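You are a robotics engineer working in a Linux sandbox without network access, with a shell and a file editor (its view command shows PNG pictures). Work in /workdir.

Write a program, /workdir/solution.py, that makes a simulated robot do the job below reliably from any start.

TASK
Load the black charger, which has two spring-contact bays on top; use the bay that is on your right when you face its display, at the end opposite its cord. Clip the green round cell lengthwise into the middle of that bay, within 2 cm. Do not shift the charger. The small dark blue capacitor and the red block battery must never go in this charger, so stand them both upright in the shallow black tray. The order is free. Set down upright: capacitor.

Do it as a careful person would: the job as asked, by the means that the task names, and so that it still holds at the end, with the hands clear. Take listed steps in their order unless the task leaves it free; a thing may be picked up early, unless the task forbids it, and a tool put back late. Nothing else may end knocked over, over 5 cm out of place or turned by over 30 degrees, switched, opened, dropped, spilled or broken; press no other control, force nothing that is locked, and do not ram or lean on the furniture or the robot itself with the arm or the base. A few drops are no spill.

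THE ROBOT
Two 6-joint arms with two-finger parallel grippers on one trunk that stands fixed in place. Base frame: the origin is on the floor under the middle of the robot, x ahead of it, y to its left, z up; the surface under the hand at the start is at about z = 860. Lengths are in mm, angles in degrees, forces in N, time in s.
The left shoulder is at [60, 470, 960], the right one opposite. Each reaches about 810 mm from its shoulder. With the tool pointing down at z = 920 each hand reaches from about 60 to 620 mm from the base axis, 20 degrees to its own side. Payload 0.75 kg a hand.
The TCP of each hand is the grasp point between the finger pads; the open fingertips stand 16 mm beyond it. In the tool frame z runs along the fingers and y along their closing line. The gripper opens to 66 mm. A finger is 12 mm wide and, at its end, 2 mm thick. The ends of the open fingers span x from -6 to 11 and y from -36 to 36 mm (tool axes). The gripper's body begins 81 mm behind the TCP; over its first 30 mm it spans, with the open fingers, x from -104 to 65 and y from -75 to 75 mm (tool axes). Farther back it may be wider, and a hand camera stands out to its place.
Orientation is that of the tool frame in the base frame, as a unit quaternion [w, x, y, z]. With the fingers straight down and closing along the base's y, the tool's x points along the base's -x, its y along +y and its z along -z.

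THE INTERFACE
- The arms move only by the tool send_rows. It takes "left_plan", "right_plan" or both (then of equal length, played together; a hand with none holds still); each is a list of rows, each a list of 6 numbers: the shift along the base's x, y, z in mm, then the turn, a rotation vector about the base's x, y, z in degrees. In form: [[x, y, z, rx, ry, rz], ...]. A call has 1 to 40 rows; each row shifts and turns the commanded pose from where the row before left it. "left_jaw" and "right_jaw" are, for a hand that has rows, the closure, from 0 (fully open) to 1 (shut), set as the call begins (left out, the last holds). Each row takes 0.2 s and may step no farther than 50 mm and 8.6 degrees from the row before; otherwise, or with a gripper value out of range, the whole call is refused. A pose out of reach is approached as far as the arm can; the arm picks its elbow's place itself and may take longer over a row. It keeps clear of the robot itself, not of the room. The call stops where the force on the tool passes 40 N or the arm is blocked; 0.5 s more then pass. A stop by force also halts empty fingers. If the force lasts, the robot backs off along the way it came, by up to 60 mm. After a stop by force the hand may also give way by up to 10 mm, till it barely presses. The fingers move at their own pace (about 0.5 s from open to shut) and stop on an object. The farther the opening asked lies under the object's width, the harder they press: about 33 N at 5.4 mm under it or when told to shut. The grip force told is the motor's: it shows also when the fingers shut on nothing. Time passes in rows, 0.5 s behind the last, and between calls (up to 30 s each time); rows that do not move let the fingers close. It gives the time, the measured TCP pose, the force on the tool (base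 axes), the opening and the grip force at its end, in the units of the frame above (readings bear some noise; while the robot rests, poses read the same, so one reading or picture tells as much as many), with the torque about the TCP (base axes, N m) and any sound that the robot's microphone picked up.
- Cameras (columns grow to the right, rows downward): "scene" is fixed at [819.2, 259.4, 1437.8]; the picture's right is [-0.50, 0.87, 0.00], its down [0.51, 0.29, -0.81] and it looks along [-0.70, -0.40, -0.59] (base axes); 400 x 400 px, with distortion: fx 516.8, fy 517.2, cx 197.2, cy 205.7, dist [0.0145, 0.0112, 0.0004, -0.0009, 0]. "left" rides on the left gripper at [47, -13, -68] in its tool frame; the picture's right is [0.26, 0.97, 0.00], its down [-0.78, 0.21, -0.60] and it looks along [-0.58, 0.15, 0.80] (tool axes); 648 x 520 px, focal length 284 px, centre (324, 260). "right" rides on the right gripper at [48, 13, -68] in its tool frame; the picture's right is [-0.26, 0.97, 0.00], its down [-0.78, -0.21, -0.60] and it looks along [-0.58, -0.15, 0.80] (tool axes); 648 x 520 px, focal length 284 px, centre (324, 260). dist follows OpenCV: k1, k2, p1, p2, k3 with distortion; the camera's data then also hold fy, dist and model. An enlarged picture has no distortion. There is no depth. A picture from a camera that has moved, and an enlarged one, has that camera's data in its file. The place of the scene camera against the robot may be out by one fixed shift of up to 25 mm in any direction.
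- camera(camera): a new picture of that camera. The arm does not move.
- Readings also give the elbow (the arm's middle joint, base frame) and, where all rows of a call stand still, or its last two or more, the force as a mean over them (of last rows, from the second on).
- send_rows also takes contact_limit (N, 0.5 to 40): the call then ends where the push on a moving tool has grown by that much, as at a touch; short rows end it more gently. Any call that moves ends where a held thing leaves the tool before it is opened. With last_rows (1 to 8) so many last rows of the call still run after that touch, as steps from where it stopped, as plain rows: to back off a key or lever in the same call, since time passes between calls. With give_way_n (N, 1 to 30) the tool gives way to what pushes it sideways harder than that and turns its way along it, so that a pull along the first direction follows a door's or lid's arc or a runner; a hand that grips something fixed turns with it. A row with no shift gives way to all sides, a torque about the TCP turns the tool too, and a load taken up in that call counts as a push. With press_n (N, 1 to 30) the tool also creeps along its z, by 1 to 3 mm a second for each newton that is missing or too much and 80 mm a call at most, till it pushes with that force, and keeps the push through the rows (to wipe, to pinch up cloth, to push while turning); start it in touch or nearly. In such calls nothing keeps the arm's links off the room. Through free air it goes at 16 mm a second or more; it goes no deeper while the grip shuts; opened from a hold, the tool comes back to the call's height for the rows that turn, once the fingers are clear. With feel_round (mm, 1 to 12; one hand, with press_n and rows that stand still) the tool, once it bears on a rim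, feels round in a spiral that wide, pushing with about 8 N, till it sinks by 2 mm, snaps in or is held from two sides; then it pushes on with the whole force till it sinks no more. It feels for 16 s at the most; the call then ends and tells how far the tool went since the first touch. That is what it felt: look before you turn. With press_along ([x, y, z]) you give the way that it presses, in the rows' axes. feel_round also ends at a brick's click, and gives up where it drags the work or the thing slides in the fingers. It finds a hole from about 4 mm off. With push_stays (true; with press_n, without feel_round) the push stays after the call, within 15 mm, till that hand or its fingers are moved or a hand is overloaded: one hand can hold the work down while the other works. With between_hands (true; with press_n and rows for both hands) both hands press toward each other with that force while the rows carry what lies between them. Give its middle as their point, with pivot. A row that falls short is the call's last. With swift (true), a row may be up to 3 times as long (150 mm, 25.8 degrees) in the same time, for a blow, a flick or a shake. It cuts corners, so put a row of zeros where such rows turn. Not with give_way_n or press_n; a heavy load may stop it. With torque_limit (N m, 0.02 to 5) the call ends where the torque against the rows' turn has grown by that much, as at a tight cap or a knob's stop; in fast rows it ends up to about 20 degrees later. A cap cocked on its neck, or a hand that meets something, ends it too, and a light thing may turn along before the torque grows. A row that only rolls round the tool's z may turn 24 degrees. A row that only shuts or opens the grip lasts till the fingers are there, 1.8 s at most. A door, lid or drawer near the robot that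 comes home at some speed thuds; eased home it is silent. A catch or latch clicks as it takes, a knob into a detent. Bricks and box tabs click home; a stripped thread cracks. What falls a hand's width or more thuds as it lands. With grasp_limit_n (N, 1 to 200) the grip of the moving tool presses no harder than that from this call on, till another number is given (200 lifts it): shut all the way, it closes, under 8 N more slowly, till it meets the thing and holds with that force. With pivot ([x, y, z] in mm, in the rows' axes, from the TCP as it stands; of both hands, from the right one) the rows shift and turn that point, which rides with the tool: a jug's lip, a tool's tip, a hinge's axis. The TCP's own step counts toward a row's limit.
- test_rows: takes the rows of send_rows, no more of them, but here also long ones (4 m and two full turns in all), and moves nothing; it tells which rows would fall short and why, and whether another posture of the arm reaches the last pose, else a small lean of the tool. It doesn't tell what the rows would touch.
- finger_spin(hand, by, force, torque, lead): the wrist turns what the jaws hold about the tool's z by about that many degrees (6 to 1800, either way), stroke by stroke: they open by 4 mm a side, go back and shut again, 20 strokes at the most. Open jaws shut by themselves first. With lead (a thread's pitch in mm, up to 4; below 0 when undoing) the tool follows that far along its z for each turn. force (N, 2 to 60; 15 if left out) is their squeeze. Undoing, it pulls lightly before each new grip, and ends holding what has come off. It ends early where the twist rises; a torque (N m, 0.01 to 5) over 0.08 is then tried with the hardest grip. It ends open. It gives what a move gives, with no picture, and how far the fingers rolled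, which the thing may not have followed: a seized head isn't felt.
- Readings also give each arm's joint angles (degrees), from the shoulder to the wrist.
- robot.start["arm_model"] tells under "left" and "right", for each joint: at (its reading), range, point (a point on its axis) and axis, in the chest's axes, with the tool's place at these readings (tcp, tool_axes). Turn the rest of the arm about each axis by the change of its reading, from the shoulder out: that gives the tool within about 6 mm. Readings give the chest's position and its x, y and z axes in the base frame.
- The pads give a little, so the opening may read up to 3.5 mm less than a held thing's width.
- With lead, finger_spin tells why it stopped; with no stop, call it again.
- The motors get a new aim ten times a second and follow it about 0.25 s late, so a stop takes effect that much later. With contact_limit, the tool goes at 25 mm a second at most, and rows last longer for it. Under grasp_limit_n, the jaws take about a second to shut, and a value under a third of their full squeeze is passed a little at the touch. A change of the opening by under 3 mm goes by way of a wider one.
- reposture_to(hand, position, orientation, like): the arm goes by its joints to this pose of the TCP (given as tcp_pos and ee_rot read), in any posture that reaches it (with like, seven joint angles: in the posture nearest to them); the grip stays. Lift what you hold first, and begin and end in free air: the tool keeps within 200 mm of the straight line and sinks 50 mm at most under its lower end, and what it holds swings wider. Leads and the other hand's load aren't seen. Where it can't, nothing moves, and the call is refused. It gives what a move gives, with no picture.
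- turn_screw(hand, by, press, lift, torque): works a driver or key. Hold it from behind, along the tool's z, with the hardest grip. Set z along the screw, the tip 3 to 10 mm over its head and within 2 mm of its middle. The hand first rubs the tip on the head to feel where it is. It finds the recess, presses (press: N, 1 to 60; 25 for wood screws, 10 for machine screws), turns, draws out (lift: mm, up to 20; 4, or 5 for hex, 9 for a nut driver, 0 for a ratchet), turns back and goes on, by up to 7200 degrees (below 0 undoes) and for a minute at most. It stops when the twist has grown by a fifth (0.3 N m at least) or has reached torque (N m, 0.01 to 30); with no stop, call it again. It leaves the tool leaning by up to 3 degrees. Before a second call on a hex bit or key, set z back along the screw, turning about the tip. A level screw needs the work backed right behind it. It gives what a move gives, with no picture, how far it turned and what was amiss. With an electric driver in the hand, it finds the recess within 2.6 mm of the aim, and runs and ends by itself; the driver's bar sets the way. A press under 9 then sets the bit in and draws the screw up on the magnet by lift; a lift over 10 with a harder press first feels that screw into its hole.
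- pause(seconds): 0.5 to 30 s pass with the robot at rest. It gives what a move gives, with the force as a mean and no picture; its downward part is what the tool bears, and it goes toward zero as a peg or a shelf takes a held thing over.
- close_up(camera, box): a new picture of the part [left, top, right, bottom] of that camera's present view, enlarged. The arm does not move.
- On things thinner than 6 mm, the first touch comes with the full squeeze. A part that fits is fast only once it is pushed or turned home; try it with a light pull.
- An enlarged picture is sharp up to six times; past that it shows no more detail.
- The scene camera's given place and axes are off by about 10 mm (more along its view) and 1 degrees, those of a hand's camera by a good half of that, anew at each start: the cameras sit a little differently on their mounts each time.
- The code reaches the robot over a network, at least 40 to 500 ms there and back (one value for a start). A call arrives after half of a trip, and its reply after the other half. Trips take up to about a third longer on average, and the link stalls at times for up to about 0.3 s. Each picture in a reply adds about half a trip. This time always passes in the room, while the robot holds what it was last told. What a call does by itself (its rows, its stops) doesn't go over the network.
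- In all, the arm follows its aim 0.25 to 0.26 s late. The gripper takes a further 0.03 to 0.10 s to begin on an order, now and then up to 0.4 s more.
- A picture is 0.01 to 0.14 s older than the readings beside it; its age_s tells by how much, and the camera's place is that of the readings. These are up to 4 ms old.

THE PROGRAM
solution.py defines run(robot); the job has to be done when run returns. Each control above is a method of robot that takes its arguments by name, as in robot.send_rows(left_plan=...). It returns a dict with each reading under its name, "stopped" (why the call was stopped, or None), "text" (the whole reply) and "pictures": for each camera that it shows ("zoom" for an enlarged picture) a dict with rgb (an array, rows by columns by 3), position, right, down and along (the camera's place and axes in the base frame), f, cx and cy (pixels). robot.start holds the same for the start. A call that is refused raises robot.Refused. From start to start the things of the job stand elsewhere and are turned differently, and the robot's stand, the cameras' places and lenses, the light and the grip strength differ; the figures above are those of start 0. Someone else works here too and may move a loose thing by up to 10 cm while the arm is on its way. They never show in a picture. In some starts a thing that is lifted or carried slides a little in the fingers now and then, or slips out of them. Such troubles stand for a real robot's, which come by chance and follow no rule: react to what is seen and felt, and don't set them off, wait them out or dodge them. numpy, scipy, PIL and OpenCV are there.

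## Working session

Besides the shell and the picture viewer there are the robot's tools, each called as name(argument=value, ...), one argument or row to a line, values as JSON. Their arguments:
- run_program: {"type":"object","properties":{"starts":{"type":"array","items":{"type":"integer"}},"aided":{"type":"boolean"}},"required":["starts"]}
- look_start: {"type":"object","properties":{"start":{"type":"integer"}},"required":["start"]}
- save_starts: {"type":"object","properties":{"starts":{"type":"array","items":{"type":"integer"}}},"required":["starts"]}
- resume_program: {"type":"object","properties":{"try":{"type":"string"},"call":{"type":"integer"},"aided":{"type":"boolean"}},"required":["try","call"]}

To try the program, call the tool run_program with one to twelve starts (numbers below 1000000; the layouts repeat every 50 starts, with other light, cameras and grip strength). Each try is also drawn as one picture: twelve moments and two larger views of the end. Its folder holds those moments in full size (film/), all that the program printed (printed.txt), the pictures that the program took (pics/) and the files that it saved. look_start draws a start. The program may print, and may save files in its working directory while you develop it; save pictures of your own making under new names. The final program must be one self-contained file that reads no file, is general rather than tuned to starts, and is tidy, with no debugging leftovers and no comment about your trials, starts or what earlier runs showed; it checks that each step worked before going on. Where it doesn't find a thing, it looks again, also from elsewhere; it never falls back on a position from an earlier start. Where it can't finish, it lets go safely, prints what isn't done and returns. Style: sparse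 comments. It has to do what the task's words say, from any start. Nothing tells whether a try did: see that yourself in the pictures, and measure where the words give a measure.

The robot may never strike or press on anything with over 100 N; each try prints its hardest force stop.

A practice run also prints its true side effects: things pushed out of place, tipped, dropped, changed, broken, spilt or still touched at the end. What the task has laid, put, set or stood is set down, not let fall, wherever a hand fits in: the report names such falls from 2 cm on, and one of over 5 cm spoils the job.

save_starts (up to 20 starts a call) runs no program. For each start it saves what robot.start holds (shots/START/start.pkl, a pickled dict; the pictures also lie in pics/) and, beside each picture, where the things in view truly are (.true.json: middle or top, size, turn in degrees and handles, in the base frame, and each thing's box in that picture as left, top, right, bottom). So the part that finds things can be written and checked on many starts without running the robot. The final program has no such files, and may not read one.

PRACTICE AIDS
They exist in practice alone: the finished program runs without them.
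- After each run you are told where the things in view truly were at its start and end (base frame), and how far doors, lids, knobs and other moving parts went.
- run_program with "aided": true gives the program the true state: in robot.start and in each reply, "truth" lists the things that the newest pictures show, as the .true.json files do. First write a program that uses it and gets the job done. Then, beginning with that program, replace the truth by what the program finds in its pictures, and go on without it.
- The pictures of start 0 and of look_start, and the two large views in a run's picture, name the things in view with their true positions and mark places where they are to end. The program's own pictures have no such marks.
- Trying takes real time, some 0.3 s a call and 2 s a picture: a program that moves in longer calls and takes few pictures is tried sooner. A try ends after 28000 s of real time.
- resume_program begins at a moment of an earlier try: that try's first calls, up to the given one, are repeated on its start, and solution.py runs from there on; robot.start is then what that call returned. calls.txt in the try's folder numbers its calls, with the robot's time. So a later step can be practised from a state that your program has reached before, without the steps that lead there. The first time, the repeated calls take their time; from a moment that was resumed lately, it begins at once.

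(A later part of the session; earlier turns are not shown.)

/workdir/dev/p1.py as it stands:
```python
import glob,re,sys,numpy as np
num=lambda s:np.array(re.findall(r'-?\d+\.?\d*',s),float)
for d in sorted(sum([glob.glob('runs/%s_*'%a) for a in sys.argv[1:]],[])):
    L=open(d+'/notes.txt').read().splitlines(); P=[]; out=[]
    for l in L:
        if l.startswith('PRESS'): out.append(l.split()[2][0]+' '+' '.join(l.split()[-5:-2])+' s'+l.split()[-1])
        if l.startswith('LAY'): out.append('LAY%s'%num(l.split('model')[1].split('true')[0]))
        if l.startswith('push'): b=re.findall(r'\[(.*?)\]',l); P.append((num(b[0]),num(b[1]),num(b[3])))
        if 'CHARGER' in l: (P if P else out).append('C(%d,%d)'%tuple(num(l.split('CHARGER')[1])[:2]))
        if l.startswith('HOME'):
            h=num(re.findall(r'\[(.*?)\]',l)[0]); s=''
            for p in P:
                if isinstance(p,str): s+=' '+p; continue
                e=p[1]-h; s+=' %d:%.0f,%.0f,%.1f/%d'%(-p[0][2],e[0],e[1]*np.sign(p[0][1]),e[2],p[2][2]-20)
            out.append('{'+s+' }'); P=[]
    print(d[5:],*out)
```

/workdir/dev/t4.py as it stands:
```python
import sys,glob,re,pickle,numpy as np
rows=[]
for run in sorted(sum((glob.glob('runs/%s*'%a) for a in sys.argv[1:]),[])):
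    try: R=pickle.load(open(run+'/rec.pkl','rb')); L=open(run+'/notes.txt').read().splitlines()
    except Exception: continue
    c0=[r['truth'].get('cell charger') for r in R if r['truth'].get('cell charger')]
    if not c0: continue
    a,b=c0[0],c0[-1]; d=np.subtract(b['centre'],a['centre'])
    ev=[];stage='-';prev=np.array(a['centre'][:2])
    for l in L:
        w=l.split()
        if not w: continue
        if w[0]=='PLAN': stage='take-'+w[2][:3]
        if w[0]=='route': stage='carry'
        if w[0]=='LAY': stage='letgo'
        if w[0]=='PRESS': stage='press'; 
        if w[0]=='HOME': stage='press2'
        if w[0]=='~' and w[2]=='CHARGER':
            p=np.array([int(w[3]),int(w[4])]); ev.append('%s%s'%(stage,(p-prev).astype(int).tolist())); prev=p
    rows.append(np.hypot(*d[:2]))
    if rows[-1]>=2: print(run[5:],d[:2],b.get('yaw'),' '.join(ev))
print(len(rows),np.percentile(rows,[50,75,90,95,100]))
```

```bash
cd /workdir && cp dev/final_v1.py solution.py && md5sum solution.py && cat src/*.py | md5sum && wc -l src/*.py && ls runs | tail -15 && python3 dev/p1.py 041; python3 dev/t4.py 041
```

```text
ccae0d06b5d69afcb4a8c970b387a9b8  solution.py
ccae0d06b5d69afcb4a8c970b387a9b8  -
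   96 src/10_geom.py
  170 src/20_view.py
  201 src/30_arm.py
  158 src/40_fixtures.py
  197 src/50_things.py
  301 src/60_room.py
  187 src/70_plan.py
  297 src/80_job.py
 1607 total
039_start33936
039_start34037
039_start34115
040_start40
040_start41
040_start42
040_start43
040_start44
040_start45
040_start46
040_start47
040_start48
040_start49
041_start146
041_start46
041_start146 C(480,51) LAY[17.7  2.6  7.1] l y86 p29 r-4 s552 { 4:0,1,-0.3/0 } { 4:1,1,-0.9/0 C(479,51) }
041_start46 LAY[17.5  1.8 10.5] l y86 p29 r-4 s551 { 4:-2,-0,3.6/3 7:-1,2,3.0/3 10:-2,2,2.6/3 13:-2,2,2.2/3 16:-2,2,1.8/3 19:-3,2,1.7/2 } { 4:-0,-1,-0.5/3 } l y86 p29 r-4 s551 { 4:-2,1,3.5/3 7:-2,1,2.4/3 10:-2,2,2.4/3 13:-2,2,2.0/3 16:-3,2,2.0/3 19:-3,2,1.8/2 } { 4:-1,-1,-0.6/3 } C(481,49) C(479,51) LAY[18.1  3.6  8.1] l y-92 p-29 r4 s548 { 4:-1,2,0.7/0 } { 4:0,0,-0.8/0 }
2 [1.41421356 1.41421356 1.41421356 1.41421356 1.41421356]
```

```bash
cd /workdir && cat src/80_job.py
```

```text
# ---------------------------------------------------------------- the job

ROUNDS, ATTEMPTS = 5, 5


class Job:
    def __init__(self, robot):
        self.room, self.troubled = Room(robot), False
        self.done = dict.fromkeys(self.room.things, False)

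    def fixture_for(self, thing):
        return self.room.charger if isinstance(thing, Cell) else self.room.tray

    def over_bay(self, thing):
        """Whether it is the cell, lying plus to plus along the right bay, clipped in or not."""
        charger = self.room.charger
        offset = (thing.pose.p - charger.seated.p) @ charger.pose.R
        aligned = angle_between(thing.pose.R[:, 2], charger.seated.R[:, 2]) < 25
        return isinstance(thing, Cell) and aligned and np.all(np.abs(offset) < (5, 7, 10))

    def rise(self, cell):
        """How far the cell's higher end stands above its seat."""
        return cell.pose.p[2] + 22 * abs(cell.pose.R[2, 2]) - self.room.charger.seated.p[2]

    def arrived(self, thing):
        if isinstance(thing, Cell):
            return thing.clipped and self.over_bay(thing) and self.rise(thing) < 7
        return thing.set_down and thing.upright and self.room.tray.covers(thing.pose.p, -10)

    def inspect(self, thing):
        room, fixture = self.room, self.fixture_for(thing)
        if thing.pose is None or not fixture.covers(thing.pose.p):
            room.search(thing)
            if not fixture.covers(thing.pose.p, 15):
                return
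        arm = room.busy
        near = arm and np.linalg.norm(arm.tip.p - thing.pose.p) < 140
        if near and room.sight(arm, fixture, fixture.pose.p) and room.spot(arm, thing):
            return
        arm = room.nearest_arm(fixture.pose.p)
        for yaw in (0, -70, 65):
            if room.view_fixture(arm, fixture, fixture.pose.p, yaw, 185) and room.spot(arm, thing):
                return
        room.find_fixture(arm, fixture)
        room.search(thing)

    def confirm(self, arm, thing, grasp, within, with_others=False):
        """The tip pose for a grasp after a new look, or None if the thing isn't where it was."""
        room, before = self.room, thing.pose
        view = room.look(arm)
        if not room.spot(arm, thing, view):
            room.search(thing)
            return None
        if with_others:
            room.spot_others(arm, thing, view)
        planner = Planner(room, thing)
        tip, _ = planner.best(arm, planner.here(), grasp.pose, grasp.opening)
        stayed = np.linalg.norm(thing.pose.p - before.p) < within
        return tip if tip and stayed and angle_between(tip.R[:, 1], arm.tip.R[:, 1]) < 25 else None

    def reach(self, thing):
        """Puts an open hand round the thing, looking twice on the way; returns hand, grasp and the site to go to."""
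        room = self.room
        for _ in range(6):
            arm, grasp, tip, site = Planner(room, thing).plan()
            thing.approaches.append(tip.R)
            room.travel(arm, arm.backed(tip, 75))
            tip = self.confirm(arm, thing, grasp, 18, with_others=True)
            if tip is None:
                continue
            clear = thing.pose(thing.body)[:, 2].max() + 9 - tip.p[2]
            arm.move(arm.backed(tip, clear), **arm.jaw(grasp.opening))
            tip = self.confirm(arm, thing, grasp, 6)
            if tip is not None:
                arm.settle(arm.backed(tip, clear), 1.5, 3, vertical=0.3)
                arm.move(tip, speed=50)
                arm.settle(tip, 1.3, 3)
                return arm, grasp, site
        raise Trouble(f"the {thing.name} never showed twice in the same place")

    def take(self, thing):
        arm, grasp, site = self.reach(thing)
        arm.grip(0, rows=3)
        if abs(arm.opening + 1.2 - grasp.width) > 3.5:
            raise Trouble(f"the fingers closed to {arm.opening:.0f} mm on the {thing.name}")
        self.touched(arm)
        held = arm.tip.inverse() @ thing.pose
        arm.load, arm.held = thing, Pose(held.p * [1, 0, 1], held.R)
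        thing.approaches, thing.presses = [], 0
        thing.felt_home = thing.clipped = thing.set_down = False
        arm.move(arm.above(arm.tip, 15), speed=60)
        self.check_hold(arm)
        return arm, site

    def check_hold(self, arm):
        """Makes sure that the load is still between the fingers, and measures how it sits there."""
        room, thing, fits = self.room, arm.load, []
        if arm.opening < 8:
            raise Trouble(f"the {thing.name} slipped out of the fingers")
        view = room.look(arm)
        for slide in (0, 7, 14, 20):
            guess = arm.held.moved(-slide * arm.tip.R[2] * [1, 0, 1])
            close = room.zoom(view, arm.tip(guess(thing.body)), 12, at_load=True)
            close.pose = arm.mount
            fit = fit_edges(close, guess, thing.edges, [4, 0.7, 4, 2, 8, 2], [5, 3, 1.5, 1])
            fits.append((fit.share * (fit.count > 12) - slide / 150, fit.pose))
            if fits[-1][0] > 0.85:
                break
        score, pose = max(fits, key=lambda fit: fit[0])
        if score > 0.6:
            arm.held = pose
        return view

    def target(self, arm, site):
        planner = Planner(self.room, arm.load)
        site = site if site.kind == "bench" else planner.goal()
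        for tilt in (0, 5, -5):
            tip, _ = planner.best(arm, site, arm.held.moved(degrees=Y * tilt).inverse(), arm.opening + 6)
            if tip is not None:
                return planner, tip
        raise Trouble(f"the {arm.name} hand can't set the {arm.load.name} down as it holds it")

    def carry(self, arm, site):
        """Brings the load over a site and checks both; returns the tip pose that leaves it there."""
        room, fixture = self.room, self.fixture_for(arm.load)
        (planner, tip), found = self.target(arm, site), site.kind == "bench"
        for _ in range(4):
            first, last, bend = planner.route(arm, arm.held, tip)
            path = arm.line(arm.q, first, 80)
            arm.play(path + arm.line(path[-1], last, 100, bend))
            there = site.kind != "bench" and room.sight(arm, fixture, fixture.pose.p) or found
            if not there:
                room.find_fixture(arm, fixture)
                found = True
            room.spot_others(arm, arm.load, self.check_hold(arm))
            before, (planner, tip) = tip, self.target(arm, site)
            if there and np.linalg.norm(tip.p - before.p) < 12 and angle_between(tip.R[:, 0], before.R[:, 0]) < 20:
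                return tip
        raise Trouble(f"the place for the {arm.load.name} keeps changing")

    def deliver(self, arm, site):
        thing, tip = arm.load, self.carry(arm, site)
        if site.kind == "bay":
            hover, snug = (tip.moved(self.room.charger.pose.R @ shift) for shift in ((0, -2, 7), (0, 2.8, -1)))
            arm.move(hover, speed=50)
            arm.settle(hover, 0.8, 5, vertical=0.2)
            arm.move(tip.moved(Z * 2), speed=30)
            arm.move(snug, speed=30)
        else:
            arm.move(tip.moved(Z * 9), speed=60)
            arm.settle(tip.moved(Z * 9), 2.5, 2, vertical=0.3)
            arm.move(tip.moved(-Z * 2.5), speed=30)
        thing.pose, thing.set_down = arm.tip @ arm.held, True
        thing.relays += site.kind == "bench"
        self.let_go(arm, 5 if site.kind == "bay" else 10)

    def touched(self, arm):
        for fixture in (self.room.charger, self.room.tray):
            if fixture.covers(arm.tip.p, 20):
                self.room.unsettle(fixture)

    def let_go(self, arm, gap):
        arm.load = None
        self.touched(arm)
        arm.grip(arm.opening + gap, rows=2)
        arm.move(arm.backed(arm.tip, 32), speed=60)
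        arm.move(arm.backed(arm.tip, 35), **arm.jaw(FULL_OPENING))

    def see_in_bay(self, arm, cell):
        room = self.room
        if not (room.sight(arm, room.charger, room.charger.pose.p) and room.spot(arm, cell) and self.over_bay(cell)):
            raise Trouble("the cell doesn't show in the bay")

    def press(self, cell):
        """Pushes both ends of the cell down, the higher one first, with a fingertip on either side of its back."""
        room, felt_before = self.room, cell.felt_home
        arm, middle = Planner(room, cell).plan_press()
        hold = room.charger.seated.inverse() @ middle
        room.travel(arm, arm.backed(middle, 60))
        self.see_in_bay(arm, cell)
        seated, slope = room.charger.seated, cell.pose.R[2, 2]
        high = seated.R[:, 2] * np.copysign(1, slope)
        pushes = [(high, np.clip(cell.pose.p[2] + 14 * abs(slope) - seated.p[2], 0, 9)), (-high, 0)]
        cell.felt_home = all([self.push_home(arm, (seated @ hold).moved(14 * end), -end, rise) for end, rise in pushes])
        cell.clipped = cell.felt_home and felt_before
        arm.move(arm.backed(middle, 60), **arm.jaw(FULL_OPENING))
        self.see_in_bay(arm, cell)
        cell.clipped |= cell.felt_home and self.rise(cell) < 3.3

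    def push_home(self, arm, home, inward, rise):
        """Pushes harder and harder, and towards the cell's middle; tells whether the tips came to rest at `home`."""
        arm.move(home.moved(Z * 15), speed=60, **arm.jaw(STRADDLE))
        arm.settle(home.moved(Z * 15), 1.0, 4, vertical=0.2)
        path = arm.line(arm.q, home.moved(Z * rise), 30)
        try:
            arm.play(path)
            for force in range(4, 20, 3):
                rise = min(rise, max(arm.tip.p[2] - home.p[2], 0))
                path += arm.line(path[-1], home.moved(Z * rise), 60)[-1:]
                arm.play(path[-1:] * 2, push=force * (0.25 * inward - Z), aimed=path[-2])
                if arm.tip.p[2] < home.p[2] + 1.5 or arm.opening > STRADDLE + 3.5:
                    break
            left = arm.tip.p[2] - home.p[2]
            arm.play(path[-1:] * 2, aimed=path[-1])
        except Trouble:
            left = arm.tip.p[2] - home.p[2]
        self.touched(arm)
        arm.move(arm.above(arm.tip, home.p[2] + 16 - arm.tip.p[2]), speed=40, **arm.jaw(STRADDLE + 7))
        return -3.5 < left < 1.5

    def recover(self):
        arm = self.room.busy
        if arm is None:
            return
        arm.send([np.zeros(6)] * 2)
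        if arm.load and arm.opening > 8:
            try:
                return self.deliver(arm, Planner(self.room, arm.load).bench())
            except Trouble as trouble:
                print(trouble)
            arm.send([np.zeros(6)] * 2)
        if arm.load and arm.opening > 8:
            self.lower_load(arm)
        if arm.tip.p[2] < CRUISE - 15:
            self.let_go(arm, 8)
        arm.load = None

    def lower_load(self, arm):
        room, pose = self.room, arm.tip @ arm.held
        floor = max([TABLE] + [fixture.floor for fixture in (room.tray, room.charger) if fixture.covers(pose.p)])
        arm.move(arm.tip.moved(Z * (floor - 2 - arm.load.bottom(pose))), speed=30)

    def attempt(self, step, *arguments):
        """Clears up any earlier trouble, then runs a step; tells whether that went through."""
        try:
            if self.troubled:
                self.recover()
            self.troubled = False
            step(*arguments)
            return True
        except Exception as trouble:
            print(trouble)
            # A failed recovery is repeated only while something is still held.
            self.troubled = not self.troubled or any(arm.load for arm in self.room.arms)
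            return False

    def check(self, thing):
        self.done[thing] = False
        self.inspect(thing)
        self.done[thing] = self.arrived(thing)

    def worth_pressing(self, cell):
        """No press helps a cell whose minus end lies on top of the spring's tab."""
        on_tab = self.room.charger.pose.inverse()(cell.pose.p)[1] < -3
        return self.over_bay(cell) and cell.presses < (3 if cell.felt_home else 0 if on_tab else 2)

    def advance(self, thing):
        if self.worth_pressing(thing):
            thing.presses += 1
            self.press(thing)
        else:
            self.deliver(*self.take(thing))

    def finish(self, thing):
        """Works on a thing until a look shows it where it belongs; tells whether the first look already did."""
        for count in range(ATTEMPTS + 1):
            if not self.attempt(self.check, thing):
                break
            if self.done[thing]:
                return count == 0
            if count < ATTEMPTS:
                self.attempt(self.advance, thing)
        return False

    def survey(self):
        self.room.calibrate()
        for thing in self.room.things[::-1]:
            self.attempt(self.room.search, thing)

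    def work(self):
        """Goes over the three things till a whole round finds nothing to do; a failed round starts from scratch."""
        for _ in range(ROUNDS):
            surveyed = all(self.done.values()) or self.attempt(self.survey)
            if surveyed and all([self.finish(thing) for thing in self.room.things]):
                break


def run(robot):
    job = Job(robot)
    job.work()
    for _ in range(2):
        if job.room.busy:
            job.attempt(job.room.park, job.room.busy)
    for thing, done in job.done.items():
        print(f"{'Done' if done else 'NOT done'}: the {thing.name} in the {job.fixture_for(thing).name}")
```

```bash
cd /workdir && cat src/30_arm.py src/70_plan.py
```

```text
# ---------------------------------------------------------------- arms

JOINTS = [0, 1, 3, 4, 5, 6]
DOWN = turn(Y * 180)
TIP_AT = np.array([3.5, 0.0, 17.0])
FULL_OPENING = 66.0
LONGEST_STRETCH = 583.0
STIFFNESS = np.radians([100, 265, 227, 40, 50, 15]) * 1000


def finger(opening, side, height=62.0):
    """Corners of one finger in the tip frame, whose origin lies between the fingertips."""
    return np.array([(x, side * (opening / 2 + y), -h) for h in (0, height)
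                     for x in (5 + 0.194 * h, -5 - 0.353 * h) for y in (0.1 * h, 1.6 + 0.457 * h)])


def knuckle(opening, side):
    section = np.vstack([ring(19, 0, 12)[:, :2] + [2, -66], [[-40, -55], [-40, -100]]])
    return np.array([(x, side * (opening / 2 + y), z) for x, z in section for y in (11, 66)])


class Arm:
    """Kinematics and motion of one arm. Poses are true poses of the tip frame; joint angles are as read."""

    def __init__(self, robot, name):
        self.robot, self.name, self.sign = robot, name, 1 if name == "left" else -1
        model = robot.start["arm_model"][name]
        chest = Pose(robot.start["chest position"], np.transpose(robot.start["chest axes"]))
        self.at, self.range = np.array(model["at"])[JOINTS], np.array(model["range"])[JOINTS]
        self.pivots = chest(np.array(model["point"])[JOINTS])
        self.axes = unit(np.array(model["axis"])[JOINTS] @ chest.R.T)
        self.rest = chest @ Pose(model["tcp"], Rotation.from_matrix(np.transpose(model["tool_axes"])).as_matrix())
        self.shoulder, self.waist_sign = self.pivots[1], np.sign(self.axes[0, 2])
        self.roll_sign = np.sign(self.axes[5] @ self.rest.R[:, 2])
        self.errors = np.zeros(12)
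        self.play_side, self.push, self.halted = np.zeros(6), np.zeros(3), None
        self.load, self.held = None, None
        self.read(robot.start)
        self.mount = self.tip.inverse() @ camera_pose(robot.start["pictures"][name])

    def read(self, reply):
        w, x, y, z = reply[self.name + "_ee_rot"]
        pose = Pose(reply[self.name + "_tcp_pos"], Rotation.from_quat([x, y, z, w]).as_matrix())
        self.q = self.invert(pose, np.array(reply[self.name + "_joint angles"])[JOINTS])
        self.opening = reply[self.name + "_grip_width"]

    def chain(self, q):
        link, axes, pivots = Pose(), [], []
        for axis, pivot, angle in zip(self.axes, self.pivots, q - self.at):
            axes.append(link.R @ axis)
            pivots.append(link(pivot))
            rotation = turn(axis * angle)
            link = link @ Pose(pivot - rotation @ pivot, rotation)
        return link @ self.rest, np.array(axes), np.array(pivots)

    def invert(self, goal, q):
        for _ in range(30):
            pose, axes, pivots = self.chain(q)
            miss = pose.step_to(goal) * [1, 1, 1, 3, 3, 3]
            if np.abs(miss).max() < 0.01:
                break
            slopes = np.vstack([np.radians(np.cross(axes, pose.p - pivots)).T, 3 * axes.T])
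            step = np.linalg.solve(slopes.T @ slopes + 1e-3 * np.eye(6), slopes.T @ miss)
            q = q + step * min(1, 20 / np.abs(step).max())
        return q

    def tip_at(self, q, errors=None):
        errors = self.errors if errors is None else errors
        return self.chain(q + errors[:6])[0] @ Pose(TIP_AT + errors[6:9], turn(errors[9:]))

    @property
    def tip(self):
        return self.tip_at(self.q)

    def solve(self, pose, seed=None):
        """Joint angles for a tip pose, or None where the arm can't take it."""
        tcp = pose @ Pose(TIP_AT + self.errors[6:9], turn(self.errors[9:])).inverse()
        if seed is None:
            seed = np.array([self.waist_sign * heading(tcp.p - self.shoulder), 15, 75, 0, 80, 0])
            seed[5] = turn_of(self.chain(seed)[0].R.T @ tcp.R)[2] * self.roll_sign
            q = self.invert(tcp, seed) - self.errors[:6]
            q[5] = (q[5] + 180) % 360 - 180
        else:
            q = self.invert(tcp, seed + self.errors[:6]) - self.errors[:6]
        exact = np.abs(self.tip_at(q).step_to(pose)).max() < 0.5
        return q if exact and np.all(q > self.range[:, 0] + 4) and np.all(q < self.range[:, 1] - 4) else None

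    def posture(self, positions, rotations):
        """For tip poses: the distance from shoulder to wrist, the wrist's bend, and how far it is rolled either way."""
        pointing = rotations[..., 2]
        span = positions - pointing * (200 + TIP_AT[2]) - self.shoulder
        stretch = np.linalg.norm(span, axis=-1)
        upper, lower = (np.linalg.norm(self.pivots[2] - self.pivots[end]) for end in (1, 4))
        droop = np.arccos(np.clip((lower ** 2 + stretch ** 2 - upper ** 2) / (2 * lower * stretch), -1, 1))[..., None]
        forearm = np.cos(droop) * unit(span) + np.sin(droop) * unit(np.cross(span, np.cross(span, Z)))
        roll = angle_between(np.cross(forearm, pointing), rotations[..., 1])
        return stretch, angle_between(forearm, pointing) - self.errors[4], roll

    def above(self, pose, height, way=Z):
        """A pose raised by a height along a way; drawn in or leant back where the arm couldn't take it otherwise."""
        limit = max(self.posture(pose.p, pose.R)[0], LONGEST_STRETCH - 10)
        pose, inward = pose.moved(way * height / way[2]), unit((self.shoulder - pose.p) * [1, 1, 0])
        pose = pose.moved(1.08 * max(self.posture(pose.p, pose.R)[0] - limit, 0) * inward)
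        for _ in range(20):
            if self.posture(pose.p, pose.R)[1] > 120:
                pose = pose.moved(degrees=np.cross(Z, inward))
        return pose

    def backed(self, pose, height):
        return self.above(pose, height, pose.R[:, 2])

    def aim(self, q, side, push):
        """The command that holds the joints at q against their sag and friction while the tip pushes with a force."""
        pose, axes, pivots = self.chain(q)
        wrist, hand = (-np.cross(axes, lever)[:, 2] for lever in ((pivots[4] - pivots) / 100, pose.R[:, 2]))
        sag = wrist * [0, 0.25, 0.16, 0, 0, 0] + hand * [0, 0.35, 0, 0.75, 0.72, 0]
        play = np.array([0.14, 0.52 + 0.14 * wrist[1], 0.42, 0.12, 0.28, 0.12])
        strain = np.cross(axes, pose(TIP_AT) - pivots) @ push / STIFFNESS
        return self.chain(q - sag + side * play + strain)[0]

    def line(self, q, goal, speed, bend=np.zeros(3)):
        """Joint angles along a line to a tip pose, one set for each row; the wrist rolls the way its range allows."""
        start = self.tip_at(q)
        end = self.solve(goal, q if np.linalg.norm(start.step_to(goal)[3:]) < 30 else None)
        if end is None:
            raise Trouble(f"the {self.name} hand can't reach {goal.p.round()}")
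        roll = turn_of((turn_between(start.R[:, 2], goal.R[:, 2]) @ start.R).T @ goal.R)[2]
        by_joints = (end[5] - q[5]) * self.roll_sign - (end[0] - q[0]) * self.waist_sign
        roll += 360 * round((by_joints - roll) / 360)
        lean = turn_of(goal.R @ turn(-Z * roll) @ start.R.T)
        rows = max(np.linalg.norm(goal.p - start.p + 3 * bend) / (0.2 * speed), (abs(roll) + np.linalg.norm(lean)) / 7)
        shares = np.linspace(0, 1, int(rows) + 2)[1:]
        if rows > 1:
            shares = np.r_[shares[0] / 3, shares[:-1], 1 - shares[0] / 3, 1]
        path = [q]
        for t in shares:
            point = start.p + t * (goal.p - start.p + 4 * (1 - t) * bend)
            step = self.solve(Pose(point, turn(t * lean) @ start.R @ turn(Z * t * roll)), path[-1])
            if step is None:
                return [q + t * (end - q) for t in shares]
            path.append(step)
        return path[1:]

    def send(self, rows, **options):
        reply = self.robot.send_rows(**{self.name + "_plan": [[float(v) for v in row] for row in rows]}, **options)
        self.read(reply)
        return reply

    def play(self, path, push=np.zeros(3), aimed=None, **options):
        """Sends a path of joint angles as rows; along it the tip's push goes over to the given force (N).

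        `aimed` are the joint angles last aimed at, for a hand that something keeps from getting there."""
        q, side = self.q if aimed is None else aimed, self.play_side
        command, rows = self.halted or self.aim(q, side, self.push), []
        for point, force in zip(path, np.linspace(self.push, push, len(path) + 1)[1:]):
            side = np.where(np.abs(point - q) > 0.04, np.sign(point - q), side)
            target, q = self.aim(point, side, force), point
            step = command.step_to(target)
            parts = int(max(np.linalg.norm(step[:3]) / 49, np.linalg.norm(step[3:]) / 8.5)) + 1
            rows += [step / parts] * parts
            command = target
        self.play_side, self.push, self.halted = side, push, None
        for first in range(0, len(rows), 40):
            stopped = self.send(rows[first:first + 40], **options)["stopped"]
            if stopped:
                self.play_side, self.push, self.halted = np.zeros(6), np.zeros(3), self.chain(self.q)[0]
                raise Trouble(f"the {self.name} hand was stopped: {stopped}")

    def move(self, *goals, speed=150.0, **options):
        path = [self.q]
        for goal in goals:
            path += self.line(path[-1], goal, speed)
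        self.play(path[1:], **options)

    def nudge(self, miss, weights):
        """One small correction, by those joints that spoil it least with their friction."""
        _, axes, pivots = self.chain(self.q)
        slopes = np.vstack([np.radians(np.cross(axes, self.tip.p - pivots)).T, axes.T]) * weights[:, None]
        choices = []
        for moving in itertools.product((0, 1), repeat=6):
            used = slopes * moving
            step = np.linalg.solve(used.T @ used + 0.01 * np.eye(6), used.T @ miss)
            scatter = np.where(step * self.play_side > 0, 0.05, [0.1, 0.2, 0.25, 0.12, 0.15, 0.12])
            choices.append((np.sum((miss - used @ step) ** 2) + np.sum((used * scatter) ** 2), step))
        self.play([self.q + min(choices, key=lambda choice: choice[0])[1]])

    def settle(self, goal, within, tries, vertical=0.7):
        """Corrects what the soft joints left over; `vertical` is how much the height counts."""
        weights = np.array([1, 1, vertical, 0.5, 0.5, 0.5])
        for _ in range(tries):
            miss = self.tip.step_to(goal) * weights
            if np.linalg.norm(miss) > within:
                self.nudge(miss, weights)

    def jaw(self, opening):
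        return {self.name + "_jaw": float(np.clip(1 - opening / FULL_OPENING, 0, 1))}

    def grip(self, opening, rows=1, **options):
        self.send([np.zeros(6)] * rows, **self.jaw(opening), **options)


# ---------------------------------------------------------------- planning

def hand_points(arm, opening):
    fingers = [(x, side * (opening / 2 + y), -h) for side in (1, -1) for h in (0, 5, 11, 18, 26, 34, 42, 50)
               for x in np.linspace(-5 - 0.353 * h, 5 + 0.194 * h, 3) for y in (0.1 * h, 2 + 0.457 * h)]
    knuckles = [(x, side * (opening / 2 + y), z) for side in (1, -1) for y in (30, 62)
                for x, z in ((-20, -55), (2, -48), (20, -62))]
    body = level_grid((-107, -75), (62, 76), -98, 1)[::30, ::28].reshape(-1, 3)
    camera = arm.mount(level_grid((-22, -22), (23, 23), 0, 22).reshape(-1, 3))
    return np.array(fingers), np.vstack([knuckles, body, camera])


class Site:
    """Poses that a thing may take on one surface, in each of its symmetric turns, with a cost for choosing each."""

    def __init__(self, kind, floor, thing, choices):
        self.kind, self.floor = kind, floor
        self.positions = np.array([pose.p for pose, _ in choices for _ in thing.turns])
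        self.rotations = np.array([pose.R @ spin for pose, _ in choices for spin in thing.turns])
        self.costs = np.repeat([float(cost) for _, cost in choices], len(thing.turns))


class Planner:
    """Chooses hand, grasp and route for one thing, among the obstacles known at this moment."""

    def __init__(self, room, thing):
        self.room, self.thing, self.heights = room, thing, room.heights()
        self.others = [Box(t.pose, t.low, t.high) for t in room.things if t is not thing and t.pose is not None]
        self.boxes = self.others + room.tray.walls() + room.charger.contacts() + [room.charger.box]

    def clearance(self, points, floor=TABLE):
        gaps = [box.distance(points).min(axis=-1) for box in self.boxes if box.top > floor + 5]
        return np.min(gaps + [np.full(len(points), 99)], axis=0)

    def in_clutter(self, points, margin=0.0):
        heights = self.room.clutter.read(self.heights, points)
        return (heights > 0) & (points[..., 2] < TABLE + heights + margin)

    def crowding(self, site, fingers, rest):
        """What it costs that the hand comes close to things; infinite where it would touch."""
        gap = np.minimum(self.clearance(fingers, site.floor), self.clearance(rest, site.floor) - 4)
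        air = np.minimum(fingers[..., 2].min(axis=1), rest[..., 2].min(axis=1) - 5) - site.floor
        cost = (np.maximum(12 - gap, 0) / 5) ** 2 + 0.3 * np.maximum(2 - air, 0)
        cost += 0.12 * self.in_clutter(np.hstack([fingers, rest])).sum(axis=1)
        if site.kind == "here":
            cost += 1.4 * np.any(self.in_clutter(fingers, 6) & (fingers[..., 2] < TABLE + 12), axis=1)
        return np.where((gap < 2) | (air < -0.6), np.inf, cost)

    def rate(self, arm, site, hold, opening):
        """Tip positions and rotations for a hold on each of a site's poses, with their costs."""
        positions, rotations = site.positions + site.rotations @ hold.p, site.rotations @ hold.R
        (stretch, bend, roll), lean = arm.posture(positions, rotations), angle_between(rotations[..., 2], -Z)
        cost = site.costs + (np.maximum(stretch - 545, 0) / 22) ** 2 + (np.maximum(bend - 100, 0) / 10) ** 2
        cost += (lean / 25) ** 2 + (rotations[:, 2, 1] / 0.2) ** 2 * (site.kind == "bay")
        if site.kind == "here":
            repeats = sum(np.sum(rotations * tried, axis=(1, 2)) > 2.8 for tried in self.thing.approaches)
            cost += 2 * np.maximum(repeats - 2, 0)
        reserve = 0 if arm.load else 1
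        cost[(stretch < 270) | (stretch > LONGEST_STRETCH - 6 * reserve * (site.kind == "tray"))] = np.inf
        cost[(lean > 58 - 6 * reserve) | (bend < 12) | (bend > 119 - 4 * reserve) | (roll > 156)] = np.inf
        usable = np.isfinite(cost)
        if usable.any():
            parts = [positions[usable, None] + part @ rotations[usable].transpose(0, 2, 1)
                     for part in hand_points(arm, opening)]
            cost[usable] += self.crowding(site, *parts)
        swing = angle_between(rotations[..., 0], arm.tip.R[:, 0])
        return positions, rotations, cost + np.minimum(swing / 60, 0.25 + swing / 500)

    def best(self, arm, site, hold, opening):
        positions, rotations, costs = self.rate(arm, site, hold, opening)
        for index in np.argsort(costs)[:6]:
            pose = Pose(positions[index], rotations[index])
            if np.isfinite(costs[index]) and arm.solve(pose) is not None:
                return pose, costs[index]
        return None, np.inf

    def here(self):
        pose, room = self.thing.pose, self.room
        floors = [f.floor for f in (room.tray, room.charger) if f.covers(pose.p) and pose.p[2] > f.floor - 3]
        floor = min(max(floors + [TABLE]), self.thing.bottom(pose) + 6 * bool(floors))
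        return Site("here", floor, self.thing, [(pose, 0)])

    def resting(self, point, rotation, floor):
        return Pose((point[0], point[1], floor - self.thing.bottom(Pose(R=rotation))), rotation)

    def goal(self):
        charger, tray = self.room.charger, self.room.tray
        if isinstance(self.thing, Cell):
            choices = [(charger.in_bay(rise, 14), cost) for rise, cost in ((8, 0), (10, 1.5))]
            return Site("bay", charger.floor + 2, self.thing, choices)
        choices = []
        for x, y in itertools.product((-46, -32, 0, 32, 46), (-18, 0, 18)):
            point = tray.pose((x, y, 0))
            gap = min([box.distance(point) for box in self.others] + [99])
            cost = abs(y) / 15 + abs(abs(x) - 32) / 16 + max(60 - gap, 0) / 10 if gap > 28 else np.inf
            choices += [(self.resting(point, rotation, tray.floor), cost) for rotation in self.thing.stances]
        choices.sort(key=lambda choice: choice[1])
        return Site("tray", tray.floor, self.thing, choices[:4 * len(self.thing.stances)])

    def bench(self):
        grid = self.room.clutter.points[0]
        free = cv2.distanceTransform(np.uint8(self.heights == 0), cv2.DIST_L2, 5) * self.room.clutter.step
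        free = np.min([free] + [box.distance(grid) for box in self.boxes + [self.room.tray.box]], axis=0)
        reach = np.max([np.linalg.norm((grid - arm.shoulder)[..., :2], axis=-1) for arm in self.room.arms], axis=0)
        cost = (np.maximum(75 - free, 0) / 22) ** 2 + (np.maximum(reach - 520, 0) / 30) ** 2
        cost[free < 30] = np.inf
        if isinstance(self.thing, Cell):
            rotations = [turn(Z * yaw) @ self.room.charger.seated.R for yaw in range(-60, 61, 15)]
        elif self.thing.upright:
            rotations = self.thing.stances
        else:
            axis = self.thing.pose.R[:, 2]
            levelled = turn_between(axis, axis * ([1, 1, 0] if abs(axis[2]) < 0.9 else Z)) @ self.thing.pose.R
            rotations = self.thing.stances + [turn(Z * yaw) @ levelled for yaw in range(0, 360, 30)]
        choices = []
        for _ in range(4):
            best = np.unravel_index(cost.argmin(), cost.shape)
            choices += [(self.resting(grid[best], rotation, TABLE), cost[best] / 2) for rotation in rotations]
            cost[np.linalg.norm(grid - grid[best], axis=-1) < 45] = np.inf
        return Site("bench", TABLE, self.thing, choices)

    def plan(self):
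        """Hand, grasp, tip pose and the site to go to: the goal, or a place on the bench for a new grasp."""
        thing, here, goal = self.thing, self.here(), self.goal()

        @functools.cache
        def take(arm, grasp):
            return self.best(arm, here, grasp.pose, grasp.opening)

        def leave(arm, grasp, site):
            return self.best(arm, site, grasp.pose, grasp.width + 5)[1] + grasp.cost

        finish = {way: leave(*way, goal) for way in itertools.product(self.room.arms, thing.grasps)}
        options = [(take(*way)[1] + finish[way], way, goal) for way in finish]
        detour = 4 + 3 * thing.relays
        if min(option[0] for option in options) > detour + 1:
            relay = self.relay(finish)
            for grasp, arm in itertools.product(thing.grasps + thing.last_resorts, self.room.arms):
                cheapest, least = min(option[0] for option in options), detour + grasp.cost + relay.costs.min()
                if least < cheapest and least + take(arm, grasp)[1] < cheapest:
                    options.append((take(arm, grasp)[1] + detour + leave(arm, grasp, relay), (arm, grasp), relay))
        cost, way, site = min(options, key=lambda option: option[0])
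        if not np.isfinite(cost):
            raise Trouble(f"no hand has a safe way to move the {thing.name}")
        return *way, take(*way)[0], site

    def relay(self, finish):
        """Places on the bench, each with the cost of going on from there; `finish` is that of each grasp's end."""
        site, turns = self.bench(), len(self.thing.turns)
        onward = np.full(len(site.costs), np.inf)
        for arm, grasp in sorted(finish, key=finish.get):
            if finish[arm, grasp] < min(min(finish.values()) + 8, onward.max()):
                onward = np.minimum(onward, self.rate(arm, site, grasp.pose, grasp.opening)[2] + finish[arm, grasp])
        site.costs = np.repeat(onward.reshape(-1, turns).min(axis=1), turns)
        return site

    def plan_press(self):
        seat = Site("bay", self.room.charger.floor, self.thing, [(self.room.charger.seated, 0)])
        options = [(arm, *self.best(arm, seat, hold, STRADDLE))
                   for arm in self.room.arms for hold in self.thing.straddles]
        arm, tip, _ = min(options, key=lambda option: option[2] - (option[0] is self.room.busy))
        if tip is None:
            raise Trouble("no hand can press the cell home")
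        return arm, tip

    def route(self, arm, held, goal):
        """The raised ends and the sideways bend of a carry: low, and with only the cell over the charger."""
        start, charger = arm.tip, self.room.charger
        load = held(np.vstack([self.thing.body, self.thing.paint[::3]]))
        points = np.vstack([load, *hand_points(arm, arm.opening)])
        shares, aside, options = np.linspace(0, 1, 24), unit(np.cross(goal.p - start.p, Z)), []
        turned = np.array([points @ (turn(start.step_to(goal)[3:] * t) @ start.R).T for t in shares])
        halfway = turn_between(start.R[:, 2], start.R[:, 2] + goal.R[:, 2]) @ start.R
        for bend, height in itertools.product((0, -40, 40, -80, 80, -120, 120), (18, 28, 38, 48, 58, 70, 85)):
            ends = [arm.above(pose, max(TABLE + height - pose(load)[:, 2].min(), least))
                    for pose, least in ((start, 0), (goal, 12))]
            track = np.linspace(ends[0].p, ends[1].p, len(shares)) + np.outer(4 * shares * (1 - shares), aside * bend)
            swept = track[:, None] + turned
            cost = height / 25 + abs(bend) / 60 + (np.maximum(14 - self.clearance(swept), 0).max() / 3) ** 2
            cost += 1.5 * self.in_clutter(swept, 10).any(axis=1).sum() ** 0.5
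            cost += 50 * (arm.posture(track[12], halfway)[0] > LONGEST_STRETCH)
            if not isinstance(self.thing, Cell):
                cost += (np.maximum(50 - charger.box.distance(track[3:] * [1, 1, 0] + Z * TABLE), 0).max() / 12) ** 2
            options.append((cost, *ends, aside * bend))
        return min(options, key=lambda option: option[0])[1:]
```

```bash
cd /workdir && ls runs/040_start46 runs/040_start46/pics | head -150 | tr '\n' ' '; echo; cat runs/040_start46/printed.txt; sed -n '200,360p' runs/040_start46/calls.txt | cut -c1-110
```

```text
runs/040_start46: calls.txt film film.png pics printed.txt solution.py  runs/040_start46/pics: 000_left.json 000_left.png 000_right.json 000_right.png 000_scene.json 000_scene.png 004_left.json 004_left.png 006_left.json 006_left.png 007_scene.json 007_scene.png 009_left.json 009_left.png 010_zoom.json 010_zoom.png 013_left.json 013_left.png 014_zoom.json 014_zoom.png 017_left.json 017_left.png 018_zoom.json 018_zoom.png 019_scene.json 019_scene.png 021_left.json 021_left.png 022_zoom.json 022_zoom.png 026_right.json 026_right.png 028_right.json 028_right.png 029_scene.json 029_scene.png 031_right.json 031_right.png 032_zoom.json 032_zoom.png 035_right.json 035_right.png 036_zoom.json 036_zoom.png 039_right.json 039_right.png 040_zoom.json 040_zoom.png 042_right.json 042_right.png 043_zoom.json 043_zoom.png 044_right.json 044_right.png 045_scene.json 045_scene.png 046_zoom.json 046_zoom.png 048_right.json 048_right.png 049_zoom.json 049_zoom.png 050_right.json 050_right.png 051_scene.json 051_scene.png 052_zoom.json 052_zoom.png 056_left.json 056_left.png 057_zoom.json 057_zoom.png 058_left.json 058_left.png 059_scene.json 059_scene.png 060_zoom.json 060_zoom.png 062_left.json 062_left.png 063_zoom.json 063_zoom.png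 064_left.json 064_left.png 065_zoom.json 065_zoom.png 068_left.json 068_left.png 069_zoom.json 069_zoom.png 071_left.json 071_left.png 072_zoom.json 072_zoom.png 078_left.json 078_left.png 079_zoom.json 079_zoom.png 082_left.json 082_left.png 083_zoom.json 083_zoom.png 084_zoom.json 084_zoom.png 091_left.json 091_left.png 092_zoom.json 092_zoom.png 096_right.json 096_right.png 097_zoom.json 097_zoom.png 098_zoom.json 098_zoom.png 101_right.json 101_right.png 102_zoom.json 102_zoom.png 106_right.json 106_right.png 107_zoom.json 107_zoom.png 108_zoom.json 108_zoom.png 110_zoom.json 110_zoom.png 112_right.json 112_right.png 113_zoom.json 113_zoom.png 114_right.json 114_right.png 115_zoom.json 115_zoom.png 123_right.json 123_right.png 124_zoom.json 124_zoom.png 125_right.json 125_right.png 126_zoom.json 
Done: the battery in the tray
Done: the capacitor in the tray
Done: the cell in the charger
200 225.8 s send_rows
201 227.3 s send_rows
202 227.4 s camera
203 227.6 s close_up
204 232.3 s send_rows
205 232.5 s camera
206 232.7 s close_up
207 233.0 s camera
208 233.3 s close_up
209 235.0 s send_rows
210 235.9 s send_rows
211 236.7 s send_rows
212 237.6 s send_rows
213 238.8 s send_rows
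214 240.5 s send_rows
215 242.0 s send_rows
216 242.1 s camera
217 242.3 s close_up
218 242.8 s camera
219 243.1 s close_up
220 244.3 s send_rows
221 244.4 s camera
222 244.7 s close_up
223 245.1 s camera
224 245.4 s close_up
225 247.7 s send_rows
226 248.5 s send_rows
227 250.0 s send_rows
228 251.0 s send_rows
229 252.6 s send_rows
230 253.6 s send_rows
231 254.7 s send_rows
232 255.7 s send_rows
233 256.8 s send_rows
234 257.8 s send_rows
235 259.3 s send_rows
236 260.9 s send_rows
237 261.8 s send_rows
238 263.5 s send_rows
239 264.5 s send_rows
240 265.6 s send_rows
241 267.0 s send_rows
242 268.9 s send_rows
243 269.0 s camera
244 269.2 s close_up
245 269.7 s camera
246 269.9 s close_up
247 270.3 s camera
248 270.6 s close_up
249 271.0 s camera
250 271.2 s close_up
251 272.5 s send_rows
252 272.6 s camera
253 272.9 s close_up
254 273.4 s camera
255 273.6 s close_up
256 275.9 s send_rows
257 277.3 s send_rows
258 278.4 s send_rows
259 279.5 s send_rows
260 281.4 s send_rows
261 283.1 s send_rows
262 284.7 s send_rows
263 285.6 s send_rows
264 287.4 s send_rows
265 288.5 s send_rows
266 289.6 s send_rows
267 290.6 s send_rows
268 291.7 s send_rows
269 292.7 s send_rows
270 294.2 s send_rows
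271 295.9 s send_rows
272 296.0 s camera
273 296.2 s close_up
274 296.8 s camera
275 297.0 s close_up
276 297.4 s camera
277 297.8 s close_up
278 298.2 s camera
279 298.4 s close_up
280 302.7 s send_rows
281 302.8 s camera
282 303.1 s close_up
283 311.7 s send_rows
284 311.9 s camera
285 312.1 s close_up
286 312.5 s close_up
287 312.8 s close_up
288 314.9 s send_rows
289 315.1 s camera
290 315.3 s close_up
291 317.2 s send_rows
292 318.1 s send_rows
293 319.5 s send_rows
294 321.0 s send_rows
295 321.1 s camera
296 321.3 s close_up
297 324.4 s send_rows
298 324.5 s camera
299 324.8 s close_up
300 325.1 s camera
301 325.3 s close_up
302 325.6 s close_up
303 325.8 s close_up
304 326.0 s close_up
305 326.2 s close_up
306 326.6 s close_up
307 328.5 s send_rows
308 329.3 s send_rows
309 330.2 s send_rows
310 331.1 s send_rows
311 332.3 s send_rows
312 334.2 s send_rows
313 335.6 s send_rows
314 335.8 s camera
315 336.0 s close_up
316 336.5 s camera
317 336.7 s close_up
318 338.8 s send_rows
319 339.0 s camera
320 339.2 s close_up
321 339.8 s camera
322 340.0 s close_up
323 342.7 s send_rows
324 344.1 s send_rows
325 345.2 s send_rows
326 346.3 s send_rows
327 347.7 s send_rows
328 349.4 s send_rows
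329 350.2 s send_rows
330 351.9 s send_rows
331 352.9 s send_rows
332 354.0 s send_rows
333 355.8 s send_rows
334 357.3 s send_rows
335 357.4 s camera
336 357.7 s close_up
337 358.2 s camera
338 358.4 s close_up
339 358.9 s camera
340 359.2 s close_up
341 359.6 s camera
342 359.9 s close_up
343 364.8 s send_rows
344 367.7 s send_rows
345 367.8 s camera
346 368.1 s close_up
347 368.5 s camera
348 368.7 s close_up
349 369.1 s camera
350 369.4 s close_up
351 369.8 s camera
352 370.0 s close_up
353 373.1 s send_rows
354 376.8 s send_rows
355 376.9 s camera
356 377.2 s close_up
357 377.7 s camera
358 377.9 s close_up
359 381.8 s send_rows
```

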